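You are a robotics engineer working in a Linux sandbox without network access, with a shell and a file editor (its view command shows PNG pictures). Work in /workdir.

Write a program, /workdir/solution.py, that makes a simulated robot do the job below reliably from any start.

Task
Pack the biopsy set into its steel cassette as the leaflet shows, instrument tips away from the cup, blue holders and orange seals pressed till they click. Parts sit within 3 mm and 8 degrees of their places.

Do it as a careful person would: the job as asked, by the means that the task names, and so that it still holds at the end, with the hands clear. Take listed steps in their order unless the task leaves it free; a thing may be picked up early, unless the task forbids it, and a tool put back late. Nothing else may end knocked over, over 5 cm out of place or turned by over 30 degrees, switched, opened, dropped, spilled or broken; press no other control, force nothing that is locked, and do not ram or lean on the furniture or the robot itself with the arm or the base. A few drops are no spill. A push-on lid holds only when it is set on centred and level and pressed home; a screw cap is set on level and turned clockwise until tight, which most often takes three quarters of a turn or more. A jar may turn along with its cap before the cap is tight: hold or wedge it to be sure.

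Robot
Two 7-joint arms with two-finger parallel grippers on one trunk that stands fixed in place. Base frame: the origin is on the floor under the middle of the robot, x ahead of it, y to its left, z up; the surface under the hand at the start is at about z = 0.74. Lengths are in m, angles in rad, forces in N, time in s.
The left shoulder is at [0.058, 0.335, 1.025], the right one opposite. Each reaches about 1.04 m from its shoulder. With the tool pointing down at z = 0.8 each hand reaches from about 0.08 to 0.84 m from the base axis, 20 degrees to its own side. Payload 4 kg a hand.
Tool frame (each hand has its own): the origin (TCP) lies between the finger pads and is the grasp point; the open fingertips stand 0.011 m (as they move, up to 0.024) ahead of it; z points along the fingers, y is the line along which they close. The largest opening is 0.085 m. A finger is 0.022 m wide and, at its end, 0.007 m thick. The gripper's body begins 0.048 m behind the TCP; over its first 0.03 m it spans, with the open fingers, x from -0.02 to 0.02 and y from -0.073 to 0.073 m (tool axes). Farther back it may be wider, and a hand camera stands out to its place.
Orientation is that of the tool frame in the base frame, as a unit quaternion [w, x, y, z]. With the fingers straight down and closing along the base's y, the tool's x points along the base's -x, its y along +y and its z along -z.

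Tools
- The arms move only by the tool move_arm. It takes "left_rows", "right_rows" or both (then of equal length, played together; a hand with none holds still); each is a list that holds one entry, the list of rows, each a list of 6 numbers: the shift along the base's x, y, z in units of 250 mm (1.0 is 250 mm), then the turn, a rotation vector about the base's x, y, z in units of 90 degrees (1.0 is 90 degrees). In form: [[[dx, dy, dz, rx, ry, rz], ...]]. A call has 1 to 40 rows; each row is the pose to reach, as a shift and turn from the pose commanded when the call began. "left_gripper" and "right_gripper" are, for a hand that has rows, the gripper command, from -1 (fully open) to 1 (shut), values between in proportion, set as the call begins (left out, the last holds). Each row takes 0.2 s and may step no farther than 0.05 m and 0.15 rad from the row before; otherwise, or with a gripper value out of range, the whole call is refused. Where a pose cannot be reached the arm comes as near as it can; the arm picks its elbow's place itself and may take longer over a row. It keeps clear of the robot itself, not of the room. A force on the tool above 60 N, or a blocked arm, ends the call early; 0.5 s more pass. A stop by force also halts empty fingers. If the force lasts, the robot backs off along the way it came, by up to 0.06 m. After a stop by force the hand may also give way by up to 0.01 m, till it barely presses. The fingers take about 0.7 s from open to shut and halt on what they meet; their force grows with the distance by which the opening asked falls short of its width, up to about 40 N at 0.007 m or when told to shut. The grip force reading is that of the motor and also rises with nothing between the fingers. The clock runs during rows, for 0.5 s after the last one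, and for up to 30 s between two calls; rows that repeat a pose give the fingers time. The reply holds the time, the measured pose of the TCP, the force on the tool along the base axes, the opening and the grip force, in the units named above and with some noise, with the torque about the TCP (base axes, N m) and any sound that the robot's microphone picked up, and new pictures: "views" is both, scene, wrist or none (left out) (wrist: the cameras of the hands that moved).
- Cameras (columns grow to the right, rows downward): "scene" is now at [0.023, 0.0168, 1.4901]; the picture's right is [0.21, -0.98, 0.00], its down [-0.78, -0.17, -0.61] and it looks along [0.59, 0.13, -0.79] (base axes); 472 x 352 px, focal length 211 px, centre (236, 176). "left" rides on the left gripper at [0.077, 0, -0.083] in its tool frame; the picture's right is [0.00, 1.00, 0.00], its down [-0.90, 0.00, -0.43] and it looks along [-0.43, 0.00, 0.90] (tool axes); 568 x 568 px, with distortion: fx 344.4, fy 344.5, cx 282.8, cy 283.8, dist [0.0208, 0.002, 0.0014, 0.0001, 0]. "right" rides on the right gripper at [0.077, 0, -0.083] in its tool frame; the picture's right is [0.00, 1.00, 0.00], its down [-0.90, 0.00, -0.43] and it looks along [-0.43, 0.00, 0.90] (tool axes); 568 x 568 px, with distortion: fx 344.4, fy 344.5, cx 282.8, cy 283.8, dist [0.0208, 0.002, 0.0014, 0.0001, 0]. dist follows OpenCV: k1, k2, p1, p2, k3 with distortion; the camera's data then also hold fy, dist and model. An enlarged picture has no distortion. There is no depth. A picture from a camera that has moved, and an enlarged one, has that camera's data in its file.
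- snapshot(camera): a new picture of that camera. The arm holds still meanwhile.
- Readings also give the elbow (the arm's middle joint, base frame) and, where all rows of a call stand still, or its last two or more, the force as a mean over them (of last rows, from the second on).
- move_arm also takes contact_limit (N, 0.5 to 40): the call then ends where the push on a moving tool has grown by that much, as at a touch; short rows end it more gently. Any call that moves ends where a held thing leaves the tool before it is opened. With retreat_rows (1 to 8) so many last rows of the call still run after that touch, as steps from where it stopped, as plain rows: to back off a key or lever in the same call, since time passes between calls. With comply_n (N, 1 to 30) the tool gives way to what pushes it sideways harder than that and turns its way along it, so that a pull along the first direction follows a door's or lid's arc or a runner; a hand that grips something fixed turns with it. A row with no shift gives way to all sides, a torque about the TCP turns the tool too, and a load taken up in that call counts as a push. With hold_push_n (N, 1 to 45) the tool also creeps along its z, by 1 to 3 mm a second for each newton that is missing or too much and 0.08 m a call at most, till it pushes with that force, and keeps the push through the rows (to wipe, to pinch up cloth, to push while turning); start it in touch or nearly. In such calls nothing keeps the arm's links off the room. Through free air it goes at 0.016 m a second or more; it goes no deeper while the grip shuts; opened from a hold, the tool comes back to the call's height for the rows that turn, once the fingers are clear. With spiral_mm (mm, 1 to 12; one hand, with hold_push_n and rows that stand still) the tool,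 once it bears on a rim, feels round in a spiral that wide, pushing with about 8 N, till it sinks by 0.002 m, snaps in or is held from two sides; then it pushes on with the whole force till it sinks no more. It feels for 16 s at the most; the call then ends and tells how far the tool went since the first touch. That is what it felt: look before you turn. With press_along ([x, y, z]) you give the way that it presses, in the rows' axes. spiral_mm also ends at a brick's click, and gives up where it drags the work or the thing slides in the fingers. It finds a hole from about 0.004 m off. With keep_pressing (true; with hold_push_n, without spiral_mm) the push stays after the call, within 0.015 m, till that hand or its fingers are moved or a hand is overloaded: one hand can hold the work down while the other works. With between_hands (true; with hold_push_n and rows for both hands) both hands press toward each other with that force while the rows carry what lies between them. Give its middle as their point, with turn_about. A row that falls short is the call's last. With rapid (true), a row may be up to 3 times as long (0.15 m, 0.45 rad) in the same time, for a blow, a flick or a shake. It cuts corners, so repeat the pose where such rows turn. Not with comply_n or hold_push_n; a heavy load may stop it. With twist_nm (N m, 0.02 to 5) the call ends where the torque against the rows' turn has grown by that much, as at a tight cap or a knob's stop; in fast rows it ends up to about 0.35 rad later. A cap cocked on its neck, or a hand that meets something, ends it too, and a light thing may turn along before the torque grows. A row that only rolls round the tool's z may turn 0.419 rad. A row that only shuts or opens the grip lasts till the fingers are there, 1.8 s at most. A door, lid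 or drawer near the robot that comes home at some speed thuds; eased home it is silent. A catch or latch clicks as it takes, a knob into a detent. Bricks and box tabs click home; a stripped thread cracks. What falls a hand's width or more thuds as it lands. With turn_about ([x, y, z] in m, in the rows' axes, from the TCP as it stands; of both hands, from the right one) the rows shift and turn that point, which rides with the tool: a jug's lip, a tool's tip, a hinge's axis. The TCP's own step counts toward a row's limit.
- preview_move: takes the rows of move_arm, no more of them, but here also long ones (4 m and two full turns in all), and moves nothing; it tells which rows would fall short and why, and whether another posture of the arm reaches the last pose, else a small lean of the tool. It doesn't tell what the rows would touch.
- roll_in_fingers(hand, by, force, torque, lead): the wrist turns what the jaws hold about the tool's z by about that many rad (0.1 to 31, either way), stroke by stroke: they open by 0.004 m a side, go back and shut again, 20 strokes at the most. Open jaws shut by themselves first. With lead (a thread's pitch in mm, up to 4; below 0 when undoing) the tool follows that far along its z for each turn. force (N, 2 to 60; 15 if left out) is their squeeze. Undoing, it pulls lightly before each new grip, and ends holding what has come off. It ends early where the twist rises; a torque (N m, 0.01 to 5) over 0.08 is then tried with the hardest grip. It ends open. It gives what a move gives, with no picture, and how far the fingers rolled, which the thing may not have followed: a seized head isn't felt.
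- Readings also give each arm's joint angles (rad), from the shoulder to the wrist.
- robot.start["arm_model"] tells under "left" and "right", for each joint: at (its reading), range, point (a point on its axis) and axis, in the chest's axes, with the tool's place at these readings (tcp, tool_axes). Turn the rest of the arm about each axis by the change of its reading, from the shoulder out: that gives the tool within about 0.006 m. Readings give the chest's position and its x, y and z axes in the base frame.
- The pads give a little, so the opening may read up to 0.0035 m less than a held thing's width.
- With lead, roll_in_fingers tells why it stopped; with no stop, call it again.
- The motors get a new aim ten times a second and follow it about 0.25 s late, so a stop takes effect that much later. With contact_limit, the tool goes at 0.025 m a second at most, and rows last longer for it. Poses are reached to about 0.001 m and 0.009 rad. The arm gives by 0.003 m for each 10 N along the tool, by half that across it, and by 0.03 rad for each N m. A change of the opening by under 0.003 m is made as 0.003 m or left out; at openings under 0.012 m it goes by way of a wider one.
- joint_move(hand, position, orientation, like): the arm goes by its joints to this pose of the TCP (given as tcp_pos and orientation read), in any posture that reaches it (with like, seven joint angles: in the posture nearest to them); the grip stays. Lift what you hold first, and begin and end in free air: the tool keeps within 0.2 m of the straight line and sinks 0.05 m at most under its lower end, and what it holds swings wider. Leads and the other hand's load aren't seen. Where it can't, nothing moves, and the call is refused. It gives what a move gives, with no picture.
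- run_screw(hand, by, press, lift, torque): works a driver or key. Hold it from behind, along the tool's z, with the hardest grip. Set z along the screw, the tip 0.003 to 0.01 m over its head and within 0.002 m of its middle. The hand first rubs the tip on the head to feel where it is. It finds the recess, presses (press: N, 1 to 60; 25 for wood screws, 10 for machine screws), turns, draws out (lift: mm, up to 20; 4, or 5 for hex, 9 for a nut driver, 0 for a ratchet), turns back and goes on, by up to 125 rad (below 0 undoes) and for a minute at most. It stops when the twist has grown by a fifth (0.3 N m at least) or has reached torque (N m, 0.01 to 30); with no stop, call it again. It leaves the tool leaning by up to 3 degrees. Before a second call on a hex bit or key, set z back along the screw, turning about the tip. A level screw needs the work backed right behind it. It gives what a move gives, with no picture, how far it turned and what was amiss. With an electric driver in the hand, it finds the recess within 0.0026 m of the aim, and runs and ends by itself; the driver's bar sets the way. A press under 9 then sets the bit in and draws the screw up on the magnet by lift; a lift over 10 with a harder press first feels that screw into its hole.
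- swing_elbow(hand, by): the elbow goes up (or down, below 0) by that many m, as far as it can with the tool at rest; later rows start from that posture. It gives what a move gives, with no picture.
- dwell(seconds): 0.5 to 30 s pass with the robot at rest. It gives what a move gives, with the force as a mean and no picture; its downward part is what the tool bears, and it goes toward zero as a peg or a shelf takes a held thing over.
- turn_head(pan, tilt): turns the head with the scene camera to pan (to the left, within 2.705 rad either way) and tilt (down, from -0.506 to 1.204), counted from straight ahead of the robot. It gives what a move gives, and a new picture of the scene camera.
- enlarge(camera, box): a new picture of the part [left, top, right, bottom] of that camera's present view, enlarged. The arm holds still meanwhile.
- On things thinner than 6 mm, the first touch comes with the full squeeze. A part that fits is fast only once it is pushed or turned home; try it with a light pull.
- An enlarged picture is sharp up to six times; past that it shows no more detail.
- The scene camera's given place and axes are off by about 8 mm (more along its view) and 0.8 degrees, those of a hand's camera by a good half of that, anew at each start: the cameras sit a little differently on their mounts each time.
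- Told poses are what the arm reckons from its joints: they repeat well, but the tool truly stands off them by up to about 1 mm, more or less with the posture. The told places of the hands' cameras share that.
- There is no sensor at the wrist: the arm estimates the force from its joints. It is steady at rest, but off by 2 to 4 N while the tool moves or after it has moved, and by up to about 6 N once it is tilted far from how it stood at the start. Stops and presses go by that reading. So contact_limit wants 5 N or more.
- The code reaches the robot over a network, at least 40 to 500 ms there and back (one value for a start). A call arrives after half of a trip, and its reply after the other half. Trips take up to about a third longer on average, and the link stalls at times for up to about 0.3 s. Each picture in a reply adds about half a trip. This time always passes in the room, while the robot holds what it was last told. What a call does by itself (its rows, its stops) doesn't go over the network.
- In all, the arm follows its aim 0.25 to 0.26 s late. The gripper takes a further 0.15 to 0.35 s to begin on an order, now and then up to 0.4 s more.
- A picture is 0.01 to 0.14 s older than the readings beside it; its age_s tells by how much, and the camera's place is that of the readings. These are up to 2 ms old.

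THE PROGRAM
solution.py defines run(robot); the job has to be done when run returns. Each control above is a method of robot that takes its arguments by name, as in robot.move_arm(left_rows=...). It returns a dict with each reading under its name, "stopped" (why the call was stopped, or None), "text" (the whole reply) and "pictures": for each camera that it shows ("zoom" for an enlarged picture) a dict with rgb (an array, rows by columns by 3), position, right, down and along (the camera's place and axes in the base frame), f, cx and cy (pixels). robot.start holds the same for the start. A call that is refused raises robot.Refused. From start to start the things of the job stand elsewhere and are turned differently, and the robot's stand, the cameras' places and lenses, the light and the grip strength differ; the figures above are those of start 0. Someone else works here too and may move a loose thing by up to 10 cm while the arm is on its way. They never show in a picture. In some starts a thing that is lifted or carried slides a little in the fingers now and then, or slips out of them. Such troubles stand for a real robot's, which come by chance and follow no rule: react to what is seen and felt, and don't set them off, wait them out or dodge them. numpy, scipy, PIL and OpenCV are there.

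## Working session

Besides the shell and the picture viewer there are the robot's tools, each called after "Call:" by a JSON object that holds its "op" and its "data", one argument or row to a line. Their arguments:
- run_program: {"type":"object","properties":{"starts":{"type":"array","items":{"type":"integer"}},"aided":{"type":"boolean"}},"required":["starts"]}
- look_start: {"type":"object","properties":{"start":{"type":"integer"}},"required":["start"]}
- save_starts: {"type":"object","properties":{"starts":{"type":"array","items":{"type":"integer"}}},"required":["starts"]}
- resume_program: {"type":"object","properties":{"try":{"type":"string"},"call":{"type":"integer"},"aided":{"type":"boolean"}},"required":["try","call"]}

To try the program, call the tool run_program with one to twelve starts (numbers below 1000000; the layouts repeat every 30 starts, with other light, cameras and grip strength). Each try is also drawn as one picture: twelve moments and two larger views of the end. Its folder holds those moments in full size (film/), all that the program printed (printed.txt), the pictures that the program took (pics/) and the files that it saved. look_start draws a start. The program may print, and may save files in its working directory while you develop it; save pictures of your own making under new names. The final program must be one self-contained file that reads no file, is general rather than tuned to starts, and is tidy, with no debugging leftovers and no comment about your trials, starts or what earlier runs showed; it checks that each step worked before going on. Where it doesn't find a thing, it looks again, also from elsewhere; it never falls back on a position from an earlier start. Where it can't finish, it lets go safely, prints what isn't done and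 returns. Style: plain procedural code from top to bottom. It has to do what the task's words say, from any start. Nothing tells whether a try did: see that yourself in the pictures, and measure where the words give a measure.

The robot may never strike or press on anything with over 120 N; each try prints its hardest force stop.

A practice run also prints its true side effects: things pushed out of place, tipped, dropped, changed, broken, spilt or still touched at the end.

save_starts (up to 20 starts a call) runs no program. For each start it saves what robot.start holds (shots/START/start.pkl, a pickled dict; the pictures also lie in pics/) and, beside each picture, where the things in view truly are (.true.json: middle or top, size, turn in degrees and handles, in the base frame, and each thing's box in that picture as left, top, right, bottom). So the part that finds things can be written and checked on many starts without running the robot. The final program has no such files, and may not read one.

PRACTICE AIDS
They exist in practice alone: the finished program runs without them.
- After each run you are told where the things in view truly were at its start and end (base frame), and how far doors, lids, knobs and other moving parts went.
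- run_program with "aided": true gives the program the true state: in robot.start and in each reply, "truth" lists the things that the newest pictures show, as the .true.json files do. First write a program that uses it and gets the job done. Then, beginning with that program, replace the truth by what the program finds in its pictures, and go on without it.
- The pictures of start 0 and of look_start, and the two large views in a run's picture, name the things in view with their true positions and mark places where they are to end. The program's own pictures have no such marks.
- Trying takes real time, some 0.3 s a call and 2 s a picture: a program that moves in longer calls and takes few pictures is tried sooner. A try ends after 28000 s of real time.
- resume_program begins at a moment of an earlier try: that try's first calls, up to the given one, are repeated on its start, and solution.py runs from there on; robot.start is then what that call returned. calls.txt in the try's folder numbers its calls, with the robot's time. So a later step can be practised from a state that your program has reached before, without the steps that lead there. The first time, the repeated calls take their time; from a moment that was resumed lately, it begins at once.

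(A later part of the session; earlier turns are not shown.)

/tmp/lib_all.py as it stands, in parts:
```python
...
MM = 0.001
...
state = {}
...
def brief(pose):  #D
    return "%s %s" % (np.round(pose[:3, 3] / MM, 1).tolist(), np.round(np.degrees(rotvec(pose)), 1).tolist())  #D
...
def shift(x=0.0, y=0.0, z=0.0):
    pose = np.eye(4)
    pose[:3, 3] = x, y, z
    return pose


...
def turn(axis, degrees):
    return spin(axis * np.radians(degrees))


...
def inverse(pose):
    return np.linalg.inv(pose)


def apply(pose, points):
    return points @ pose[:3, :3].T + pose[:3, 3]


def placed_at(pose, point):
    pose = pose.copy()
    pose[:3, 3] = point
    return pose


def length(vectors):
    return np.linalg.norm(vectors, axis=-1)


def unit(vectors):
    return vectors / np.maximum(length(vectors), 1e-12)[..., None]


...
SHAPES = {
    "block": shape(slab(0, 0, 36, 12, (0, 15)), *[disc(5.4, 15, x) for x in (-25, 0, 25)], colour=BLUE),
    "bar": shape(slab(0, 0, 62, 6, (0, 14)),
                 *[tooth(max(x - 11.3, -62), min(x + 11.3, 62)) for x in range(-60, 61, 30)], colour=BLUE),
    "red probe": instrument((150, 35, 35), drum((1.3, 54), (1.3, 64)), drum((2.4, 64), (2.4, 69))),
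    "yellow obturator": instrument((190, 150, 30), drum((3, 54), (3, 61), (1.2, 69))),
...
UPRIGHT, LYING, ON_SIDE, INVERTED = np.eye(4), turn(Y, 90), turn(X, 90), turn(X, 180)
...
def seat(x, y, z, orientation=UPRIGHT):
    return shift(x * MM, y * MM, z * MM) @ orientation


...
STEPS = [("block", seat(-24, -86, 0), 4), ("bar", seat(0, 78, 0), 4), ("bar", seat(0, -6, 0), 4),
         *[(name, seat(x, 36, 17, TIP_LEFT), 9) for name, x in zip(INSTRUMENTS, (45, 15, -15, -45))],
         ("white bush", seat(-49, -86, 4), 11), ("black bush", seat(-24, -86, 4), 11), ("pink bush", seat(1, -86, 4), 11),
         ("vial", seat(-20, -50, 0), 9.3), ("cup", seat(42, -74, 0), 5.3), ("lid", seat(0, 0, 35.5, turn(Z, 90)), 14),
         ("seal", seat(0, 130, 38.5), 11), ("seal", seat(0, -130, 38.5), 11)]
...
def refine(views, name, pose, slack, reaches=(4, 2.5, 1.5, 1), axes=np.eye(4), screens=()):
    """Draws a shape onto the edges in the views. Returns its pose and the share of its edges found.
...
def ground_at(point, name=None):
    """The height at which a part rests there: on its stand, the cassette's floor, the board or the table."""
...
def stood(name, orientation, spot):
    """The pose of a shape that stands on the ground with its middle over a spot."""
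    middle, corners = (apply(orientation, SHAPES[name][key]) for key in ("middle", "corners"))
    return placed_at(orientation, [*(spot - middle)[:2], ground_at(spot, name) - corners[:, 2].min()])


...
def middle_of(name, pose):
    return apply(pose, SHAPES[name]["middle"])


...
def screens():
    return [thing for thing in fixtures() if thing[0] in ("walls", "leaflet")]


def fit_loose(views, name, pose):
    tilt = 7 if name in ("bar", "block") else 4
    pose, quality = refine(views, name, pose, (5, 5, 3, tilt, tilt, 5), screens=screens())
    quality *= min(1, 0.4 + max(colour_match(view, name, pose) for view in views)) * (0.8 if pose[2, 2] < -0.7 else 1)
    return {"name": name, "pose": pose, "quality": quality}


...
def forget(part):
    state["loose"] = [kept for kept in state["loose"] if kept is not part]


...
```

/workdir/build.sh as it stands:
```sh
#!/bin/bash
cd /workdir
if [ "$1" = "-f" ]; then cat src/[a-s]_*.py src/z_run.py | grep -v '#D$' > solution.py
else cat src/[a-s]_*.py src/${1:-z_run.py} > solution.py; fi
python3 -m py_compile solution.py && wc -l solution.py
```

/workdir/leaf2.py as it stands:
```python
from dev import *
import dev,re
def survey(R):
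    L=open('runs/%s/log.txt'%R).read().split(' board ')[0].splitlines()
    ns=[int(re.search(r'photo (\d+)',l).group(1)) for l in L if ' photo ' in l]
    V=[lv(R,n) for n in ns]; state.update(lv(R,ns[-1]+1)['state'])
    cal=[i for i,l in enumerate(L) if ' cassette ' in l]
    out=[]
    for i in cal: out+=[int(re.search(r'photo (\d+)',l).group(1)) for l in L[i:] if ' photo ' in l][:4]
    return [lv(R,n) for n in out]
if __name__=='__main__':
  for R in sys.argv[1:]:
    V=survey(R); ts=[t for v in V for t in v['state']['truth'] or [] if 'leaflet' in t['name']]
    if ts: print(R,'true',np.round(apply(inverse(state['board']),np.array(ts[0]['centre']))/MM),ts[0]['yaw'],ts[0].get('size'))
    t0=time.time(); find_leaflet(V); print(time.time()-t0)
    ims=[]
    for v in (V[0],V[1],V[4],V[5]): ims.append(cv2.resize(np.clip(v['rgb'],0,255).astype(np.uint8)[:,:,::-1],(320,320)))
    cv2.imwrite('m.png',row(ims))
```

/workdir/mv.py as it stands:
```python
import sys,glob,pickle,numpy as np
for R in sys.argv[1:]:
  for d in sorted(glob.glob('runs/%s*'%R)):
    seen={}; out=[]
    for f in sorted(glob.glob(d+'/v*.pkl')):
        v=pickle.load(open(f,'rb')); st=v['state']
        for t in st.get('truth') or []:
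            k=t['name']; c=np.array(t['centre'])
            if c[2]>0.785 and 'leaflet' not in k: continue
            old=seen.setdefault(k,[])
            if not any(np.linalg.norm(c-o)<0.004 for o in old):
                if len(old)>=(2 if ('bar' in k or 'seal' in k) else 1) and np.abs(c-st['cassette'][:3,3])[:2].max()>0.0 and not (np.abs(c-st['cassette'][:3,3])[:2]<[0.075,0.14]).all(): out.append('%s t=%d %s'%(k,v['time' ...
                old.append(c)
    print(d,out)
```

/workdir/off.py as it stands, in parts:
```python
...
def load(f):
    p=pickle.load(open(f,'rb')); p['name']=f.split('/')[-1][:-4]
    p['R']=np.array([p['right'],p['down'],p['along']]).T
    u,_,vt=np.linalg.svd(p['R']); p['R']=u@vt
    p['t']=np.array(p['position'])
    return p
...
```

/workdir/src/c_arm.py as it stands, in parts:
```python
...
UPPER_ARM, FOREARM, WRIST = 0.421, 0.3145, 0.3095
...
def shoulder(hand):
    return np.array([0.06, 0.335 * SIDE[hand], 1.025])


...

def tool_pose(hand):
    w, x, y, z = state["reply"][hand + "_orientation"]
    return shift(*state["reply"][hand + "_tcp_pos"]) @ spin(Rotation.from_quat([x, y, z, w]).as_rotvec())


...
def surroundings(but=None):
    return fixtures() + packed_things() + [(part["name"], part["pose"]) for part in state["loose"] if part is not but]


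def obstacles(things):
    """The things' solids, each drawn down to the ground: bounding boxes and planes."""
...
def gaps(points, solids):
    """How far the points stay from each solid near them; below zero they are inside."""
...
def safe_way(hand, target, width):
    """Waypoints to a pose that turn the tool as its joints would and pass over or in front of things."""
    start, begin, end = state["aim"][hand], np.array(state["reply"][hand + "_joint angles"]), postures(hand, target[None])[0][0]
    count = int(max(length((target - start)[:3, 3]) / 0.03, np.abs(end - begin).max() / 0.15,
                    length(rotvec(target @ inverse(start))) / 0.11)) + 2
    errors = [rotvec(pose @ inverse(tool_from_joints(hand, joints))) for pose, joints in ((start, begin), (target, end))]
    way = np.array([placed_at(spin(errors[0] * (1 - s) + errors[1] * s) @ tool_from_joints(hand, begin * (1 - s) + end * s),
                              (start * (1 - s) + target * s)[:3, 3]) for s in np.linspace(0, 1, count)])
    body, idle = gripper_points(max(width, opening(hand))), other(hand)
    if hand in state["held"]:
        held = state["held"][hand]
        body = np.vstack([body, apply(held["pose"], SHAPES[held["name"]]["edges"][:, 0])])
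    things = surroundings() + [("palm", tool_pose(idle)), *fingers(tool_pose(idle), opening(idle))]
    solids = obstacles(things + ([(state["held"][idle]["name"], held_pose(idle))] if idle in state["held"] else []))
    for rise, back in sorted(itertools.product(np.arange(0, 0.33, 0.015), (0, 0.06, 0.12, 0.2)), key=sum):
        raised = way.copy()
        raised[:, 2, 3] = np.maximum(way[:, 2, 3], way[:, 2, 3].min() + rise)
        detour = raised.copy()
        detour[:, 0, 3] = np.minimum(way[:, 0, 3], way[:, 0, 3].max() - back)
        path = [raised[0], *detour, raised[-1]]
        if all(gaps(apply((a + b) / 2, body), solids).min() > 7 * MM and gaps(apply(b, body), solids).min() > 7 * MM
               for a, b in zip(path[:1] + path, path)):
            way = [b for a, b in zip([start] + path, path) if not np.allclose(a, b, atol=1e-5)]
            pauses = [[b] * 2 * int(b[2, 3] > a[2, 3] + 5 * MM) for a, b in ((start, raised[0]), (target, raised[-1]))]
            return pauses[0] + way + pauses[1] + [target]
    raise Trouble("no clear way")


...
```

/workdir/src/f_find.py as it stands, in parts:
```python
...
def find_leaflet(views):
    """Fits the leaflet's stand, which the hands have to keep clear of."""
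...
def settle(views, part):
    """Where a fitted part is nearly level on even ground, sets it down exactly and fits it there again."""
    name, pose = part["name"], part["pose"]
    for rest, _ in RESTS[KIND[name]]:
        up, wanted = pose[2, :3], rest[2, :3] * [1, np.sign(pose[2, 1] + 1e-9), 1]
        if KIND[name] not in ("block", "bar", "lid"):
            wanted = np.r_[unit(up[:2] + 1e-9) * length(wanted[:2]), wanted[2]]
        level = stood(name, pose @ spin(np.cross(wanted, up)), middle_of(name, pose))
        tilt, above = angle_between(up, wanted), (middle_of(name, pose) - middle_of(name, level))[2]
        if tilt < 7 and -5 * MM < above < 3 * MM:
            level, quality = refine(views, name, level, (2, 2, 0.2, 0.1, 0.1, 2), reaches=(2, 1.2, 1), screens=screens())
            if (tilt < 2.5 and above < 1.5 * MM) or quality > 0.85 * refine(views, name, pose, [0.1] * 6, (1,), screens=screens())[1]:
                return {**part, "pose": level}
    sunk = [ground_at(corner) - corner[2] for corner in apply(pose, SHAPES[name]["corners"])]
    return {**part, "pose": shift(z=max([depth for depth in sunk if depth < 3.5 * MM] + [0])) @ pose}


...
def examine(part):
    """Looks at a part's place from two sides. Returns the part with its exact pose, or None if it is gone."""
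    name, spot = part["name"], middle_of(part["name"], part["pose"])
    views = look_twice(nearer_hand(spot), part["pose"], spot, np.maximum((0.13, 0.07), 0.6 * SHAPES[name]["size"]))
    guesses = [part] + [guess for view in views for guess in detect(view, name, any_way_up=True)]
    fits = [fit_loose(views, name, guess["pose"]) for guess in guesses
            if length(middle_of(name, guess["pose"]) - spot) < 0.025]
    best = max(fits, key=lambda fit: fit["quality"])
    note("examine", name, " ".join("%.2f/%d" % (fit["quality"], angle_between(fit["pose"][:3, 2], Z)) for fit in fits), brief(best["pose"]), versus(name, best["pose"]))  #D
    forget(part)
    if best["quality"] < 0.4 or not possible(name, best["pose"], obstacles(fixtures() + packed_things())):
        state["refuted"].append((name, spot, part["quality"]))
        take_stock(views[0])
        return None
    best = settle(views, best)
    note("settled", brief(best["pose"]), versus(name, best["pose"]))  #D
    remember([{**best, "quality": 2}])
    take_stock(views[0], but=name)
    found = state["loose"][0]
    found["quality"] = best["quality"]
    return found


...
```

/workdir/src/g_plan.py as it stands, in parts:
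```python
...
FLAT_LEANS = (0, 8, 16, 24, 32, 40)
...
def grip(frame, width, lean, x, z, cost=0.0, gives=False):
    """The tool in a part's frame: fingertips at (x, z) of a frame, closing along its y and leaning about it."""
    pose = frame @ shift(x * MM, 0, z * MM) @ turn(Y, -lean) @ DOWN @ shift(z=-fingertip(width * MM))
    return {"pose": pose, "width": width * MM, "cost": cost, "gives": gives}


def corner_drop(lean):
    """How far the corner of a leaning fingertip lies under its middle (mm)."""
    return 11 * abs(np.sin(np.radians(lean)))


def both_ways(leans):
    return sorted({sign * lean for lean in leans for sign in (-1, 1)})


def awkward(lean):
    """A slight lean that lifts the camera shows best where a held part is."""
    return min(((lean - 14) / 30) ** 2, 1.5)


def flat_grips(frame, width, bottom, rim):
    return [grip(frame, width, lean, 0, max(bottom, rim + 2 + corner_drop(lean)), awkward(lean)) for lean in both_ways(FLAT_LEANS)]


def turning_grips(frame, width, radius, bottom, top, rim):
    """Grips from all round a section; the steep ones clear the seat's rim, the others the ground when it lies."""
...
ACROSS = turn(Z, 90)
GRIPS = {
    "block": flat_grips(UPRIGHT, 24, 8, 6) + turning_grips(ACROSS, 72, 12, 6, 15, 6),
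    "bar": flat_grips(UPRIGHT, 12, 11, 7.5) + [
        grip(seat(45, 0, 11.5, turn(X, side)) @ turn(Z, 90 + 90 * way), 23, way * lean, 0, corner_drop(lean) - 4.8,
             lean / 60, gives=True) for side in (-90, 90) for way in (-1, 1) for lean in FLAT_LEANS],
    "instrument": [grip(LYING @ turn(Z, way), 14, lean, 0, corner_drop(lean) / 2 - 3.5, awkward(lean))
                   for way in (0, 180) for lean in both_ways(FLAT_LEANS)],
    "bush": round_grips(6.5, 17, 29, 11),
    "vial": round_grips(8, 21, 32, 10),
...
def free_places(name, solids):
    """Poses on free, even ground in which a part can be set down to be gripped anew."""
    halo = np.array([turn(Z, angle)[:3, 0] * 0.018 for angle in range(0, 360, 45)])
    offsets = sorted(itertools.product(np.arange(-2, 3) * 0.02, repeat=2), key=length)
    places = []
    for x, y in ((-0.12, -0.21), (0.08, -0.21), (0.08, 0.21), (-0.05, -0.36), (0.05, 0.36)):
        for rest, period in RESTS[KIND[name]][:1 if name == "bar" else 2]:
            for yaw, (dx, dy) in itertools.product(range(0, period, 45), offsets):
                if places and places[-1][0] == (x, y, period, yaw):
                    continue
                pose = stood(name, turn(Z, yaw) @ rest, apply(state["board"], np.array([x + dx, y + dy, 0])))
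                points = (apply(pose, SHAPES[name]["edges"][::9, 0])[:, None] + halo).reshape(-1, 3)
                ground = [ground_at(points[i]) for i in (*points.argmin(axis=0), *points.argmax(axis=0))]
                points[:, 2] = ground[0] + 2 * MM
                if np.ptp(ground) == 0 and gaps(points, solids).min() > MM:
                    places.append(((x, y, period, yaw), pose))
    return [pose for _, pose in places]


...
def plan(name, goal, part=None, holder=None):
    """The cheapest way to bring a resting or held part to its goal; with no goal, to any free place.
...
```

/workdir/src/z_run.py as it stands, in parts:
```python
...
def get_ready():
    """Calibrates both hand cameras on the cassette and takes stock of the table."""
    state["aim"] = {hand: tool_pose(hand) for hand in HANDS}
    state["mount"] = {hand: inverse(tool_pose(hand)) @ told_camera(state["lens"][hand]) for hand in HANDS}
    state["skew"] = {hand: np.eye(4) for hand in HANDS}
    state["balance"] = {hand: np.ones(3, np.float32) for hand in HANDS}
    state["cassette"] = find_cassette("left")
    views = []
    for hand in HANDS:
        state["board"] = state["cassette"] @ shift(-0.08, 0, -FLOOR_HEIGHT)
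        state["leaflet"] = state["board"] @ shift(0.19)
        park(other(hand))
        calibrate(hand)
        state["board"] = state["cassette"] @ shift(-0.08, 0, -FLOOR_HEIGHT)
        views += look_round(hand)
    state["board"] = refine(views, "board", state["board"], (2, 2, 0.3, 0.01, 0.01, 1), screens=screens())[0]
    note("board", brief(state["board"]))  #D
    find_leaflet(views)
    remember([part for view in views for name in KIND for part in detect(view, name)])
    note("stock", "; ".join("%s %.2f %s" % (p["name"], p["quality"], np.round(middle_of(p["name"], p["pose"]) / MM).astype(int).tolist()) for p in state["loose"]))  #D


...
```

```bash
cd /workdir && python3 - <<'EOF'
def sub(path, old, new):
    s=open(path).read()
    assert s.count(old)==1, (path, old[:50], s.count(old))
    open(path,'w').write(s.replace(old,new))
sub('src/z_run.py','''state["board"] @ shift(0.19)''','''state["board"] @ shift(0.185) @ np.diag([1, 1.3, 1, 1])''')
sub('src/f_find.py','''        if tilt < 7 and -5 * MM < above < 3 * MM:
            level, quality = refine(views, name, level, (2, 2, 0.2, 0.1, 0.1, 2), reaches=(2, 1.2, 1), screens=screens())''',
'''        if tilt < 7 and -8 * MM < above < 3 * MM:
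            level, quality = refine(views, name, level, (3, 3, 0.2, 0.1, 0.1, 2), screens=screens())''')
sub('src/f_find.py','''    fits = [fit_loose(views, name, guess["pose"]) for guess in guesses
''','''    fits = [fit_loose(views, name, shift(z=rise) @ guess["pose"]) for guess in guesses for rise in (0, 7 * MM)
''')
sub('src/g_plan.py','''def flat_grips(frame, width, bottom, rim):
    return [grip(frame, width, lean, 0, max(bottom, rim + 2 + corner_drop(lean)), awkward(lean)) for lean in both_ways(FLAT_LEANS)]
''','''def flat_grips(frame, width, bottom, rim, places=(0,)):
    return [grip(frame, width, lean, x, max(bottom, rim + 2 + corner_drop(lean)), awkward(lean) + x / 18)
            for x in places for lean in both_ways(FLAT_LEANS)]
''')
sub('src/g_plan.py','''    "block": flat_grips(UPRIGHT, 24, 8, 6) + turning_grips(ACROSS, 72, 12, 6, 15, 6),
    "bar": flat_grips(UPRIGHT, 12, 11, 7.5) + [
        grip(seat(45, 0, 11.5, turn(X, side)) @ turn(Z, 90 + 90 * way), 23, way * lean, 0, corner_drop(lean) - 4.8,
             lean / 60, gives=True) for side in (-90, 90) for way in (-1, 1) for lean in FLAT_LEANS],
    "instrument": [grip(LYING @ turn(Z, way), 14, lean, 0, corner_drop(lean) / 2 - 3.5, awkward(lean))
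                   for way in (0, 180) for lean in both_ways(FLAT_LEANS)],
''','''    "block": flat_grips(UPRIGHT, 24, 8, 6, (0, 25)) + turning_grips(ACROSS, 72, 12, 6, 15, 6),
    "bar": flat_grips(UPRIGHT, 12, 11, 7.5, (0, 30, 55)) + [
        grip(seat(x, 0, 11.5, turn(X, side)) @ turn(Z, way), 23, lean, 0, corner_drop(lean) - 4.8, abs(lean) / 60,
             gives=x > 0 and lean * (way - 90) >= 0)
        for x in (45, 0) for side in (-90, 90) for way in (0, 180) for lean in both_ways(FLAT_LEANS)],
    "instrument": [grip(LYING @ turn(Z, way), 14, lean, x, corner_drop(lean) / 2 - 3.5, awkward(lean) + abs(x) / 12)
                   for x in (0, -20, 20) for way in (0, 180) for lean in both_ways(FLAT_LEANS)],
''')
sub('src/g_plan.py','''[:1 if name == "bar" else 2]:''','''[:2]:''')
sub('src/c_arm.py','''        path = [raised[0], *detour, raised[-1]]
''','''        path = [within_reach(hand, pose) for pose in (raised[0], *detour, raised[-1])]
''')
sub('src/c_arm.py','''for a, b in ((start, raised[0]), (target, raised[-1]))]''','''for a, b in ((start, path[0]), (target, path[-1]))]''')
sub('src/c_arm.py','''def tool_pose(hand):''','''def within_reach(hand, tool):
    """Draws a pose in toward the shoulder where it would stretch the arm straight."""
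    span = tool[:3, 3] - WRIST * tool[:3, 2] - shoulder(hand)
    excess = length(span[:2]) - np.sqrt(max(0.722 ** 2 - span[2] ** 2, 0))
    return shift(*-max(excess, 0) * unit(span[:2])) @ tool


def tool_pose(hand):''')
EOF
cat > mc.py <<'EOF'
from leaf2 import *
import dev,os,copy
RUNS=['015_start0','014_start1','017_start2','015_start3','017_start4','017_start5','014_start6','018_start7','018_start8','018_start9']
def stock(R):
    f='/tmp/stk_%s.pkl'%R
    if not os.path.exists(f):
        V=survey(R); find_leaflet(V); state['loose']=[settle(V,p) for p in state['loose']]; pickle.dump(state,open(f,'wb'))
    state.update(pickle.load(open(f,'rb'))); state['doubts']=[]
if __name__=='__main__':
  rng=np.random.default_rng(int(sys.argv[1])); N=int(sys.argv[2]); tot=0; fails=0; slow=0
  dev.note=lambda *w:None
  for R in RUNS[int(sys.argv[1])%2::2]:
    stock(R)
    for name,st,depth in STEPS:
        ps=[p for p in state['loose'] if p['name']==name]
        if ps:
            part=ps[0]; p0=part['pose']; solids=obstacles(surroundings(but=part))
            for k in range(N+1):
                if k:
                    for _ in range(60):
                        a=rng.uniform(0,7); r=rng.uniform(0.04,0.1); o=placed_at(p0,0)
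                        pose=stood(name,o,middle_of(name,p0)+[r*np.cos(a),r*np.sin(a),0])
                        pts=apply(pose,SHAPES[name]['edges'][:,0]); g=[ground_at(p) for p in pts[::5]]
                        pts[:,2]=max(g)+4.5*MM
                        if np.ptp(g)==0 and gaps(pts,solids).min()>4*MM and apply(inverse(state['board']),pts)[:,0].min()>-0.21 and abs(g[0]-state['board'][2,3]-0.012)>1e-4: break
                    else: continue
                    part['pose']=pose
                t0=time.time(); tot+=1
                try: plan(name,state['cassette']@st,part)
                except Trouble as e:
                    fails+=1
                    near=sorted((round(float(length(middle_of(p['name'],p['pose'])-middle_of(name,part['pose'])))/MM),p['name']) for p in state['loose'] if p is not part)[:2]
                    print('FAIL',R[-1],name,k,brief(inverse(state['board'])@part['pose']),near,flush=True)
                slow=max(slow,time.time()-t0)
            forget(part)
        state['packed'].append((name,st))
  print(tot,fails,'slowest',slow)
EOF
export OMP_NUM_THREADS=1 OPENBLAS_NUM_THREADS=1; (timeout 550 python3 mc.py 0 4 > /tmp/mc0.txt 2>&1 & timeout 550 python3 mc.py 1 4 > /tmp/mc1.txt 2>&1; wait); cat /tmp/mc0.txt /tmp/mc1.txt | cut -c1-170
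```

```text
328 0 slowest 2.197988510131836
FAIL 1 red probe 3 [-6.5, 134.3, 16.1] [-0.5, 91.9, 0.5] [(155, 'lid'), (226, 'pink bush')]
FAIL 7 red probe 2 [-8.2, 135.6, 15.2] [-0.3, 90.2, -0.0] [(155, 'lid'), (363, 'white bush')]
FAIL 9 seal 2 [349.8, -196.3, 0.1] [0.1, -0.3, -1.4] []
321 3 slowest 1.8970746994018555
```

```bash
cd /workdir && ./build.sh
```

```text
1577 solution.py
```

Call:
{"op": "run_program", "data": {
  "starts": [7,30,31,39],
  "aided": true
}}

```text
start 7: the program ran to its end; ended at 1092 s after 691 calls; force stops 0; side effects: none; picture: runs/019_start7/film.png
truly, at the start (base frame, m): ball probe middle [0.568, 0.304, 0.765], turned 180.0 degrees; blunt obturator middle [0.568, 0.372, 0.765], turned 180.0 degrees; tissue tamper middle [0.568, 0.27, 0.765], turned 180.0 degrees; depth gauge middle [0.567, 0.339, 0.765], turned -180.0 degrees; white guide bush middle [0.66, -0.125, 0.762], turned -90.0 degrees; black guide bush middle [0.66, -0.165, 0.762], turned -90.0 degrees; pink guide bush middle [0.897, -0.194, 0.754], turned -115.0 degrees; small steel cup middle [0.789, -0.245, 0.754], turned 119.0 degrees; steam indicator vial middle [0.693, -0.294, 0.756], turned -24.0 degrees; cassette lid middle [0.552, 0.1, 0.766], turned -90.0 degrees; notched silicone bar middle [0.72, 0.418, 0.751], turned 90.0 degrees; notched silicone bar middle [0.725, 0.3, 0.759], turned -90.0 degrees; silicone guide block middle [0.745, -0.155, 0.755], turned -90.0 degrees; tamper seal middle [0.523, -0.177, 0.756], turned -159.0 degrees; tamper seal middle [0.71, -0.12, 0.756], turned 83.0 degrees; biopsy set board middle [0.635, 0.1, 0.755], turned -90.0 degrees
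truly, at the end (base frame, m): ball probe middle [0.67, 0.145, 0.769], turned -90.0 degrees; blunt obturator middle [0.701, 0.143, 0.769], turned -90.0 degrees; tissue tamper middle [0.731, 0.145, 0.769], turned -90.0 degrees; depth gauge middle [0.761, 0.144, 0.769], turned -90.0 degrees; white guide bush middle [0.666, 0.015, 0.771], turned -114.0 degrees; black guide bush middle [0.693, 0.015, 0.771], turned -113.0 degrees; pink guide bush middle [0.716, 0.015, 0.771], turned -116.0 degrees; small steel cup middle [0.758, 0.027, 0.766], turned 131.0 degrees; steam indicator vial middle [0.695, 0.051, 0.768], turned 31.0 degrees; cassette lid middle [0.715, 0.1, 0.798], turned -90.0 degrees; notched silicone bar middle [0.716, 0.095, 0.764], turned -90.0 degrees; notched silicone bar middle [0.716, 0.179, 0.764], turned -90.0 degrees; silicone guide block middle [0.692, 0.015, 0.76], turned -90.0 degrees; tamper seal middle [0.716, -0.029, 0.8], turned -144.0 degrees; tamper seal middle [0.716, 0.231, 0.8], turned 68.0 degrees
The set is packed and sealed.

start 30: the program ran to its end; ended at 1183 s after 700 calls; force stops 0; side effects: none; picture: runs/019_start30/film.png
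truly, at the start (base frame, m): ball probe middle [0.568, 0.304, 0.765], turned 180.0 degrees; blunt obturator middle [0.568, 0.372, 0.765], turned 180.0 degrees; tissue tamper middle [0.568, 0.27, 0.765], turned 180.0 degrees; depth gauge middle [0.567, 0.339, 0.765], turned -180.0 degrees; white guide bush middle [0.698, -0.125, 0.762], turned -74.0 degrees; black guide bush middle [0.688, -0.179, 0.762], turned -104.0 degrees; pink guide bush middle [0.44, -0.068, 0.754], turned -98.0 degrees; small steel cup middle [0.536, -0.139, 0.762], turned -21.0 degrees; steam indicator vial middle [0.555, -0.226, 0.756], turned 132.0 degrees; cassette lid middle [0.552, 0.1, 0.766], turned -90.0 degrees; notched silicone bar middle [0.585, 0.497, 0.746], turned -177.0 degrees; notched silicone bar middle [0.703, 0.387, 0.754], turned -51.0 degrees; silicone guide block middle [0.772, -0.184, 0.755], turned -132.0 degrees; tamper seal middle [0.477, -0.087, 0.756], turned 2.0 degrees; tamper seal middle [0.618, -0.276, 0.748], turned 166.0 degrees; biopsy set board middle [0.635, 0.1, 0.755], turned -90.0 degrees
truly, at the end (base frame, m): ball probe middle [0.67, 0.142, 0.769], turned -90.0 degrees; blunt obturator middle [0.7, 0.143, 0.769], turned -90.0 degrees; tissue tamper middle [0.73, 0.144, 0.769], turned -90.0 degrees; depth gauge middle [0.761, 0.143, 0.769], turned -90.0 degrees; white guide bush middle [0.666, 0.014, 0.771], turned -89.0 degrees; black guide bush middle [0.691, 0.014, 0.771], turned -84.0 degrees; pink guide bush middle [0.716, 0.015, 0.771], turned -19.0 degrees; small steel cup middle [0.757, 0.025, 0.766], turned 8.0 degrees; steam indicator vial middle [0.695, 0.05, 0.768], turned 146.0 degrees; cassette lid middle [0.716, 0.101, 0.798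], turned -90.0 degrees; notched silicone bar middle [0.715, 0.178, 0.764], turned 90.0 degrees; notched silicone bar middle [0.715, 0.094, 0.764], turned 90.0 degrees; silicone guide block middle [0.691, 0.014, 0.76], turned -90.0 degrees; tamper seal middle [0.715, -0.03, 0.8], turned -102.0 degrees
The set is packed and sealed.

start 31: the program ran to its end; ended at 1217 s after 740 calls; force stops 0; side effects: none; picture: runs/019_start31/film.png
truly, at the start (base frame, m): ball probe middle [0.518, 0.204, 0.765], turned 180.0 degrees; blunt obturator middle [0.518, 0.272, 0.765], turned 180.0 degrees; tissue tamper middle [0.518, 0.17, 0.765], turned 180.0 degrees; depth gauge middle [0.517, 0.239, 0.765], turned -180.0 degrees; white guide bush middle [0.637, -0.269, 0.762], turned -70.0 degrees; black guide bush middle [0.698, -0.305, 0.746], turned 3.0 degrees; pink guide bush middle [0.388, 0.012, 0.754], turned 171.0 degrees; small steel cup middle [0.645, -0.189, 0.762], turned -73.0 degrees; steam indicator vial middle [0.469, -0.241, 0.764], turned 176.0 degrees; cassette lid middle [0.502, 0.0, 0.766], turned -90.0 degrees; notched silicone bar middle [0.407, 0.241, 0.752], turned 180.0 degrees; notched silicone bar middle [0.689, 0.246, 0.754], turned 140.0 degrees; silicone guide block middle [0.695, -0.255, 0.755], turned -90.0 degrees; tamper seal middle [0.834, -0.301, 0.748], turned -116.0 degrees; tamper seal middle [0.531, -0.271, 0.756], turned -179.0 degrees; biopsy set board middle [0.585, 0.0, 0.755], turned -90.0 degrees
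truly, at the end (base frame, m): ball probe middle [0.621, 0.045, 0.769], turned -90.0 degrees; blunt obturator middle [0.65, 0.043, 0.769], turned -90.0 degrees; tissue tamper middle [0.68, 0.045, 0.769], turned -90.0 degrees; depth gauge middle [0.71, 0.044, 0.769], turned -90.0 degrees; white guide bush middle [0.615, -0.085, 0.771], turned -84.0 degrees; black guide bush middle [0.64, -0.085, 0.771], turned 125.0 degrees; pink guide bush middle [0.665, -0.086, 0.771], turned 174.0 degrees; small steel cup middle [0.707, -0.073, 0.766], turned -44.0 degrees; steam indicator vial middle [0.645, -0.049, 0.768], turned -155.0 degrees; cassette lid middle [0.665, 0.0, 0.798], turned -90.0 degrees; notched silicone bar middle [0.665, -0.006, 0.764], turned 90.0 degrees; notched silicone bar middle [0.665, 0.078, 0.764], turned 90.0 degrees; silicone guide block middle [0.641, -0.085, 0.76], turned -91.0 degrees; tamper seal middle [0.665, -0.13, 0.8], turned -68.0 degrees
The set is packed and sealed.

start 39: the program ran to its end; ended at 1187 s after 712 calls; force stops 0; side effects: none; picture: runs/019_start39/film.png
truly, at the start (base frame, m): ball probe middle [0.568, 0.154, 0.765], turned 180.0 degrees; blunt obturator middle [0.568, 0.222, 0.765], turned 180.0 degrees; tissue tamper middle [0.568, 0.12, 0.765], turned 180.0 degrees; depth gauge middle [0.567, 0.189, 0.765], turned -180.0 degrees; white guide bush middle [0.66, -0.275, 0.762], turned -90.0 degrees; black guide bush middle [0.71, -0.358, 0.746], turned 179.0 degrees; pink guide bush middle [0.721, -0.253, 0.762], turned -134.0 degrees; small steel cup middle [0.635, -0.377, 0.754], turned 14.0 degrees; steam indicator vial middle [0.59, -0.318, 0.764], turned 150.0 degrees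; cassette lid middle [0.552, -0.05, 0.766], turned -90.0 degrees; notched silicone bar middle [0.716, 0.231, 0.754], turned 99.0 degrees; notched silicone bar middle [0.517, 0.333, 0.746], turned 37.0 degrees; silicone guide block middle [0.745, -0.305, 0.755], turned -90.0 degrees; tamper seal middle [0.927, -0.269, 0.748], turned -123.0 degrees; biopsy set board middle [0.635, -0.05, 0.755], turned -90.0 degrees; instrument cassette middle [0.715, -0.05, 0.775], turned -90.0 degrees
truly, at the end (base frame, m): ball probe middle [0.67, -0.005, 0.769], turned -90.0 degrees; blunt obturator middle [0.7, -0.006, 0.769], turned -90.0 degrees; tissue tamper middle [0.73, -0.006, 0.769], turned -90.0 degrees; depth gauge middle [0.76, -0.006, 0.769], turned -90.0 degrees; white guide bush middle [0.667, -0.136, 0.771], turned -90.0 degrees; black guide bush middle [0.692, -0.136, 0.771], turned 41.0 degrees; pink guide bush middle [0.717, -0.136, 0.771], turned -141.0 degrees; small steel cup middle [0.758, -0.124, 0.766], turned 0.0 degrees; steam indicator vial middle [0.696, -0.1, 0.768], turned -149.0 degrees; cassette lid middle [0.716, -0.05, 0.798], turned -90.0 degrees; notched silicone bar middle [0.715, 0.028, 0.764], turned -90.0 degrees; notched silicone bar middle [0.715, -0.056, 0.764], turned -90.0 degrees; silicone guide block middle [0.692, -0.136, 0.76], turned -90.0 degrees; tamper seal middle [0.716, -0.18, 0.8], turned -61.0 degrees
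The set is packed and sealed.
```

```bash
cd /workdir && python3 sm.py 019; python3 mv.py 019; ls; wc -l src/*
```

```text
== runs/019_start30 The set is packed and sealed.
514.7 last look green tamper 0.48 0.36 [-0.1,-0.9,-0.0] [0.0,-0.0,0.6] T [0.6,-0.6,-3.1] tilt 15 (est 91.2)
623.9 last look red probe 0.50 0.82 [0.8,0.0,0.0] [-0.0,0.0,-0.4] T [2.3,0.6,-2.6] tilt 15 (est 90.1)
  tops: bar 0.5>-0.2; white -0.4>-0.4; black 1.1>0.3; pink 0.5>0.5
  spirals: block[-1.5,-1.3,-3.6]  cpu 86
== runs/019_start31 The set is packed and sealed.
730.8 plan black bush 6.59 73 | take right g18 1.6 | place right g18 1.8 | take right g12 0.1 | seat right g12 0.0
1056.3 last look lid 0.44 0.67 [-0.1,0.5,-0.1] [0.0,-0.1,-0.1] T [0.1,1.2,0.8] tilt 0 (est 0.3)
1071.0 in hand lid 0.36 [0.2,0.1,1.4] [0.0,-0.7,0.2] T [0.0,-0.4,3.4] tilt 0 (est 0.9)
  tops: bar -0.2>-0.2; bar 0.5>-0.4; white -0.7>-0.7; black 0.4>0.4; pink 0.6>0.6
  spirals: lid[-0.2,-0.8,-1.9]  cpu 92
== runs/019_start39 The set is packed and sealed.
719.9 plan black bush 6.57 78 | take right g17 1.8 | place right g17 1.6 | take right g12 0.1 | seat right g12 0.0
1071.7 last look seal 0.02 0.00 [0.0,-0.1,-0.0] [0.0,0.0,-0.0] T [-68.7,-10.0,1.4] tilt 0 (est 0.9)
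1071.7 TROUBLE seal it is no longer there
1134.1 examine seal 0.00/0 0.00/0 [925.8,-269.7,740.9] [0.0,0.8,-0.8] T [-69.1,-9.7,1.4] tilt 0 (est 0.8)
1143.2 plan seal 4.60 8 | take right g17 2.9 | seat right g17 1.7
  tops: white -0.9>-0.9; black -0.8>-0.8; pink 2.2>-0.2
  spirals:   cpu 91
== runs/019_start7 The set is packed and sealed.
797.3 last look vial 0.86 0.89 [-2.6,-0.1,-0.0] [0.2,0.1,0.0] T [-0.1,-1.0,-5.3] tilt 0 (est 0.8)
813.1 in hand vial 0.77 [-0.1,0.6,-1.0] [0.2,-0.7,0.1] T [0.3,-1.3,-4.4] tilt 1 (est 0.6)
857.1 r [761.4,-67.7,832.5] [-1.2,-24.1,-3.5] w 0.0 33.8 stops so far: 2 stopped in row 10 (right hand): the held thing left the tool; the commanded pose is now the measured one
857.1 TROUBLE cup stopped on the way
857.1 LOST cup
863.3 examine cup 0.02/0 0.03/0 [771.0,-69.0,755.3] [0.0,0.1,-0.1] T [1.0,47.0,7.3] tilt 0 (est 0.1)
1058.6 last look seal 0.71 0.65 [1.5,-1.5,-0.1] [-0.1,0.1,-0.2] T [1.0,0.2,4.8] tilt 0 (est 3.3)
1072.7 in hand seal 0.64 [0.3,-0.4,1.9] [-0.1,-0.8,-0.0] T [1.2,0.3,2.9] tilt 3 (est 0.8)
  tops: bar 1.0>0.3; white -0.1>-0.1; black 1.0>0.4; pink -0.3>-0.3
  spirals:   cpu 94
runs/019_start30 []
runs/019_start31 ['black guide bush t=752 [0.666, -0.229, 0.782]', 'black guide bush t=769 [0.666, -0.231, 0.762]']
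runs/019_start39 ['black guide bush t=747 [0.736, -0.278, 0.781]', 'black guide bush t=763 [0.735, -0.279, 0.762]', 'tamper seal t=1071 [0.995, -0.26, 0.748]']
runs/019_start7 ['small steel cup t=860 [0.77, -0.116, 0.762]']
__pycache__
build.sh
cal1.py
cal2.py
cal3.py
cal4.py
cal5.py
cas6.pkl
chk1.py
det1.py
dev.py
e.py
ev.sh
fit1.py
fix10.py
leaf1.py
leaf2.py
leaf3.py
lg.sh
lib0.py
m.png
m1.png
m2.png
mc.py
meas1.py
meas2.py
meas3.py
meas4.py
meas5.py
mont.py
mv.py
off.py
pics
plan1.py
plan2.py
plan3.py
runs
sc1.py
shots
sm.py
solution.py
src
start0
tab.py
tab2.py
vm.py
   95 src/a_base.py
  136 src/b_shapes.py
  244 src/c_arm.py
  206 src/d_cam.py
  249 src/e_see.py
   99 src/f_find.py
  184 src/g_plan.py
  135 src/h_hand.py
  164 src/i_pack.py
   36 src/t_capture.py
   65 src/z_run.py
 1613 total
```

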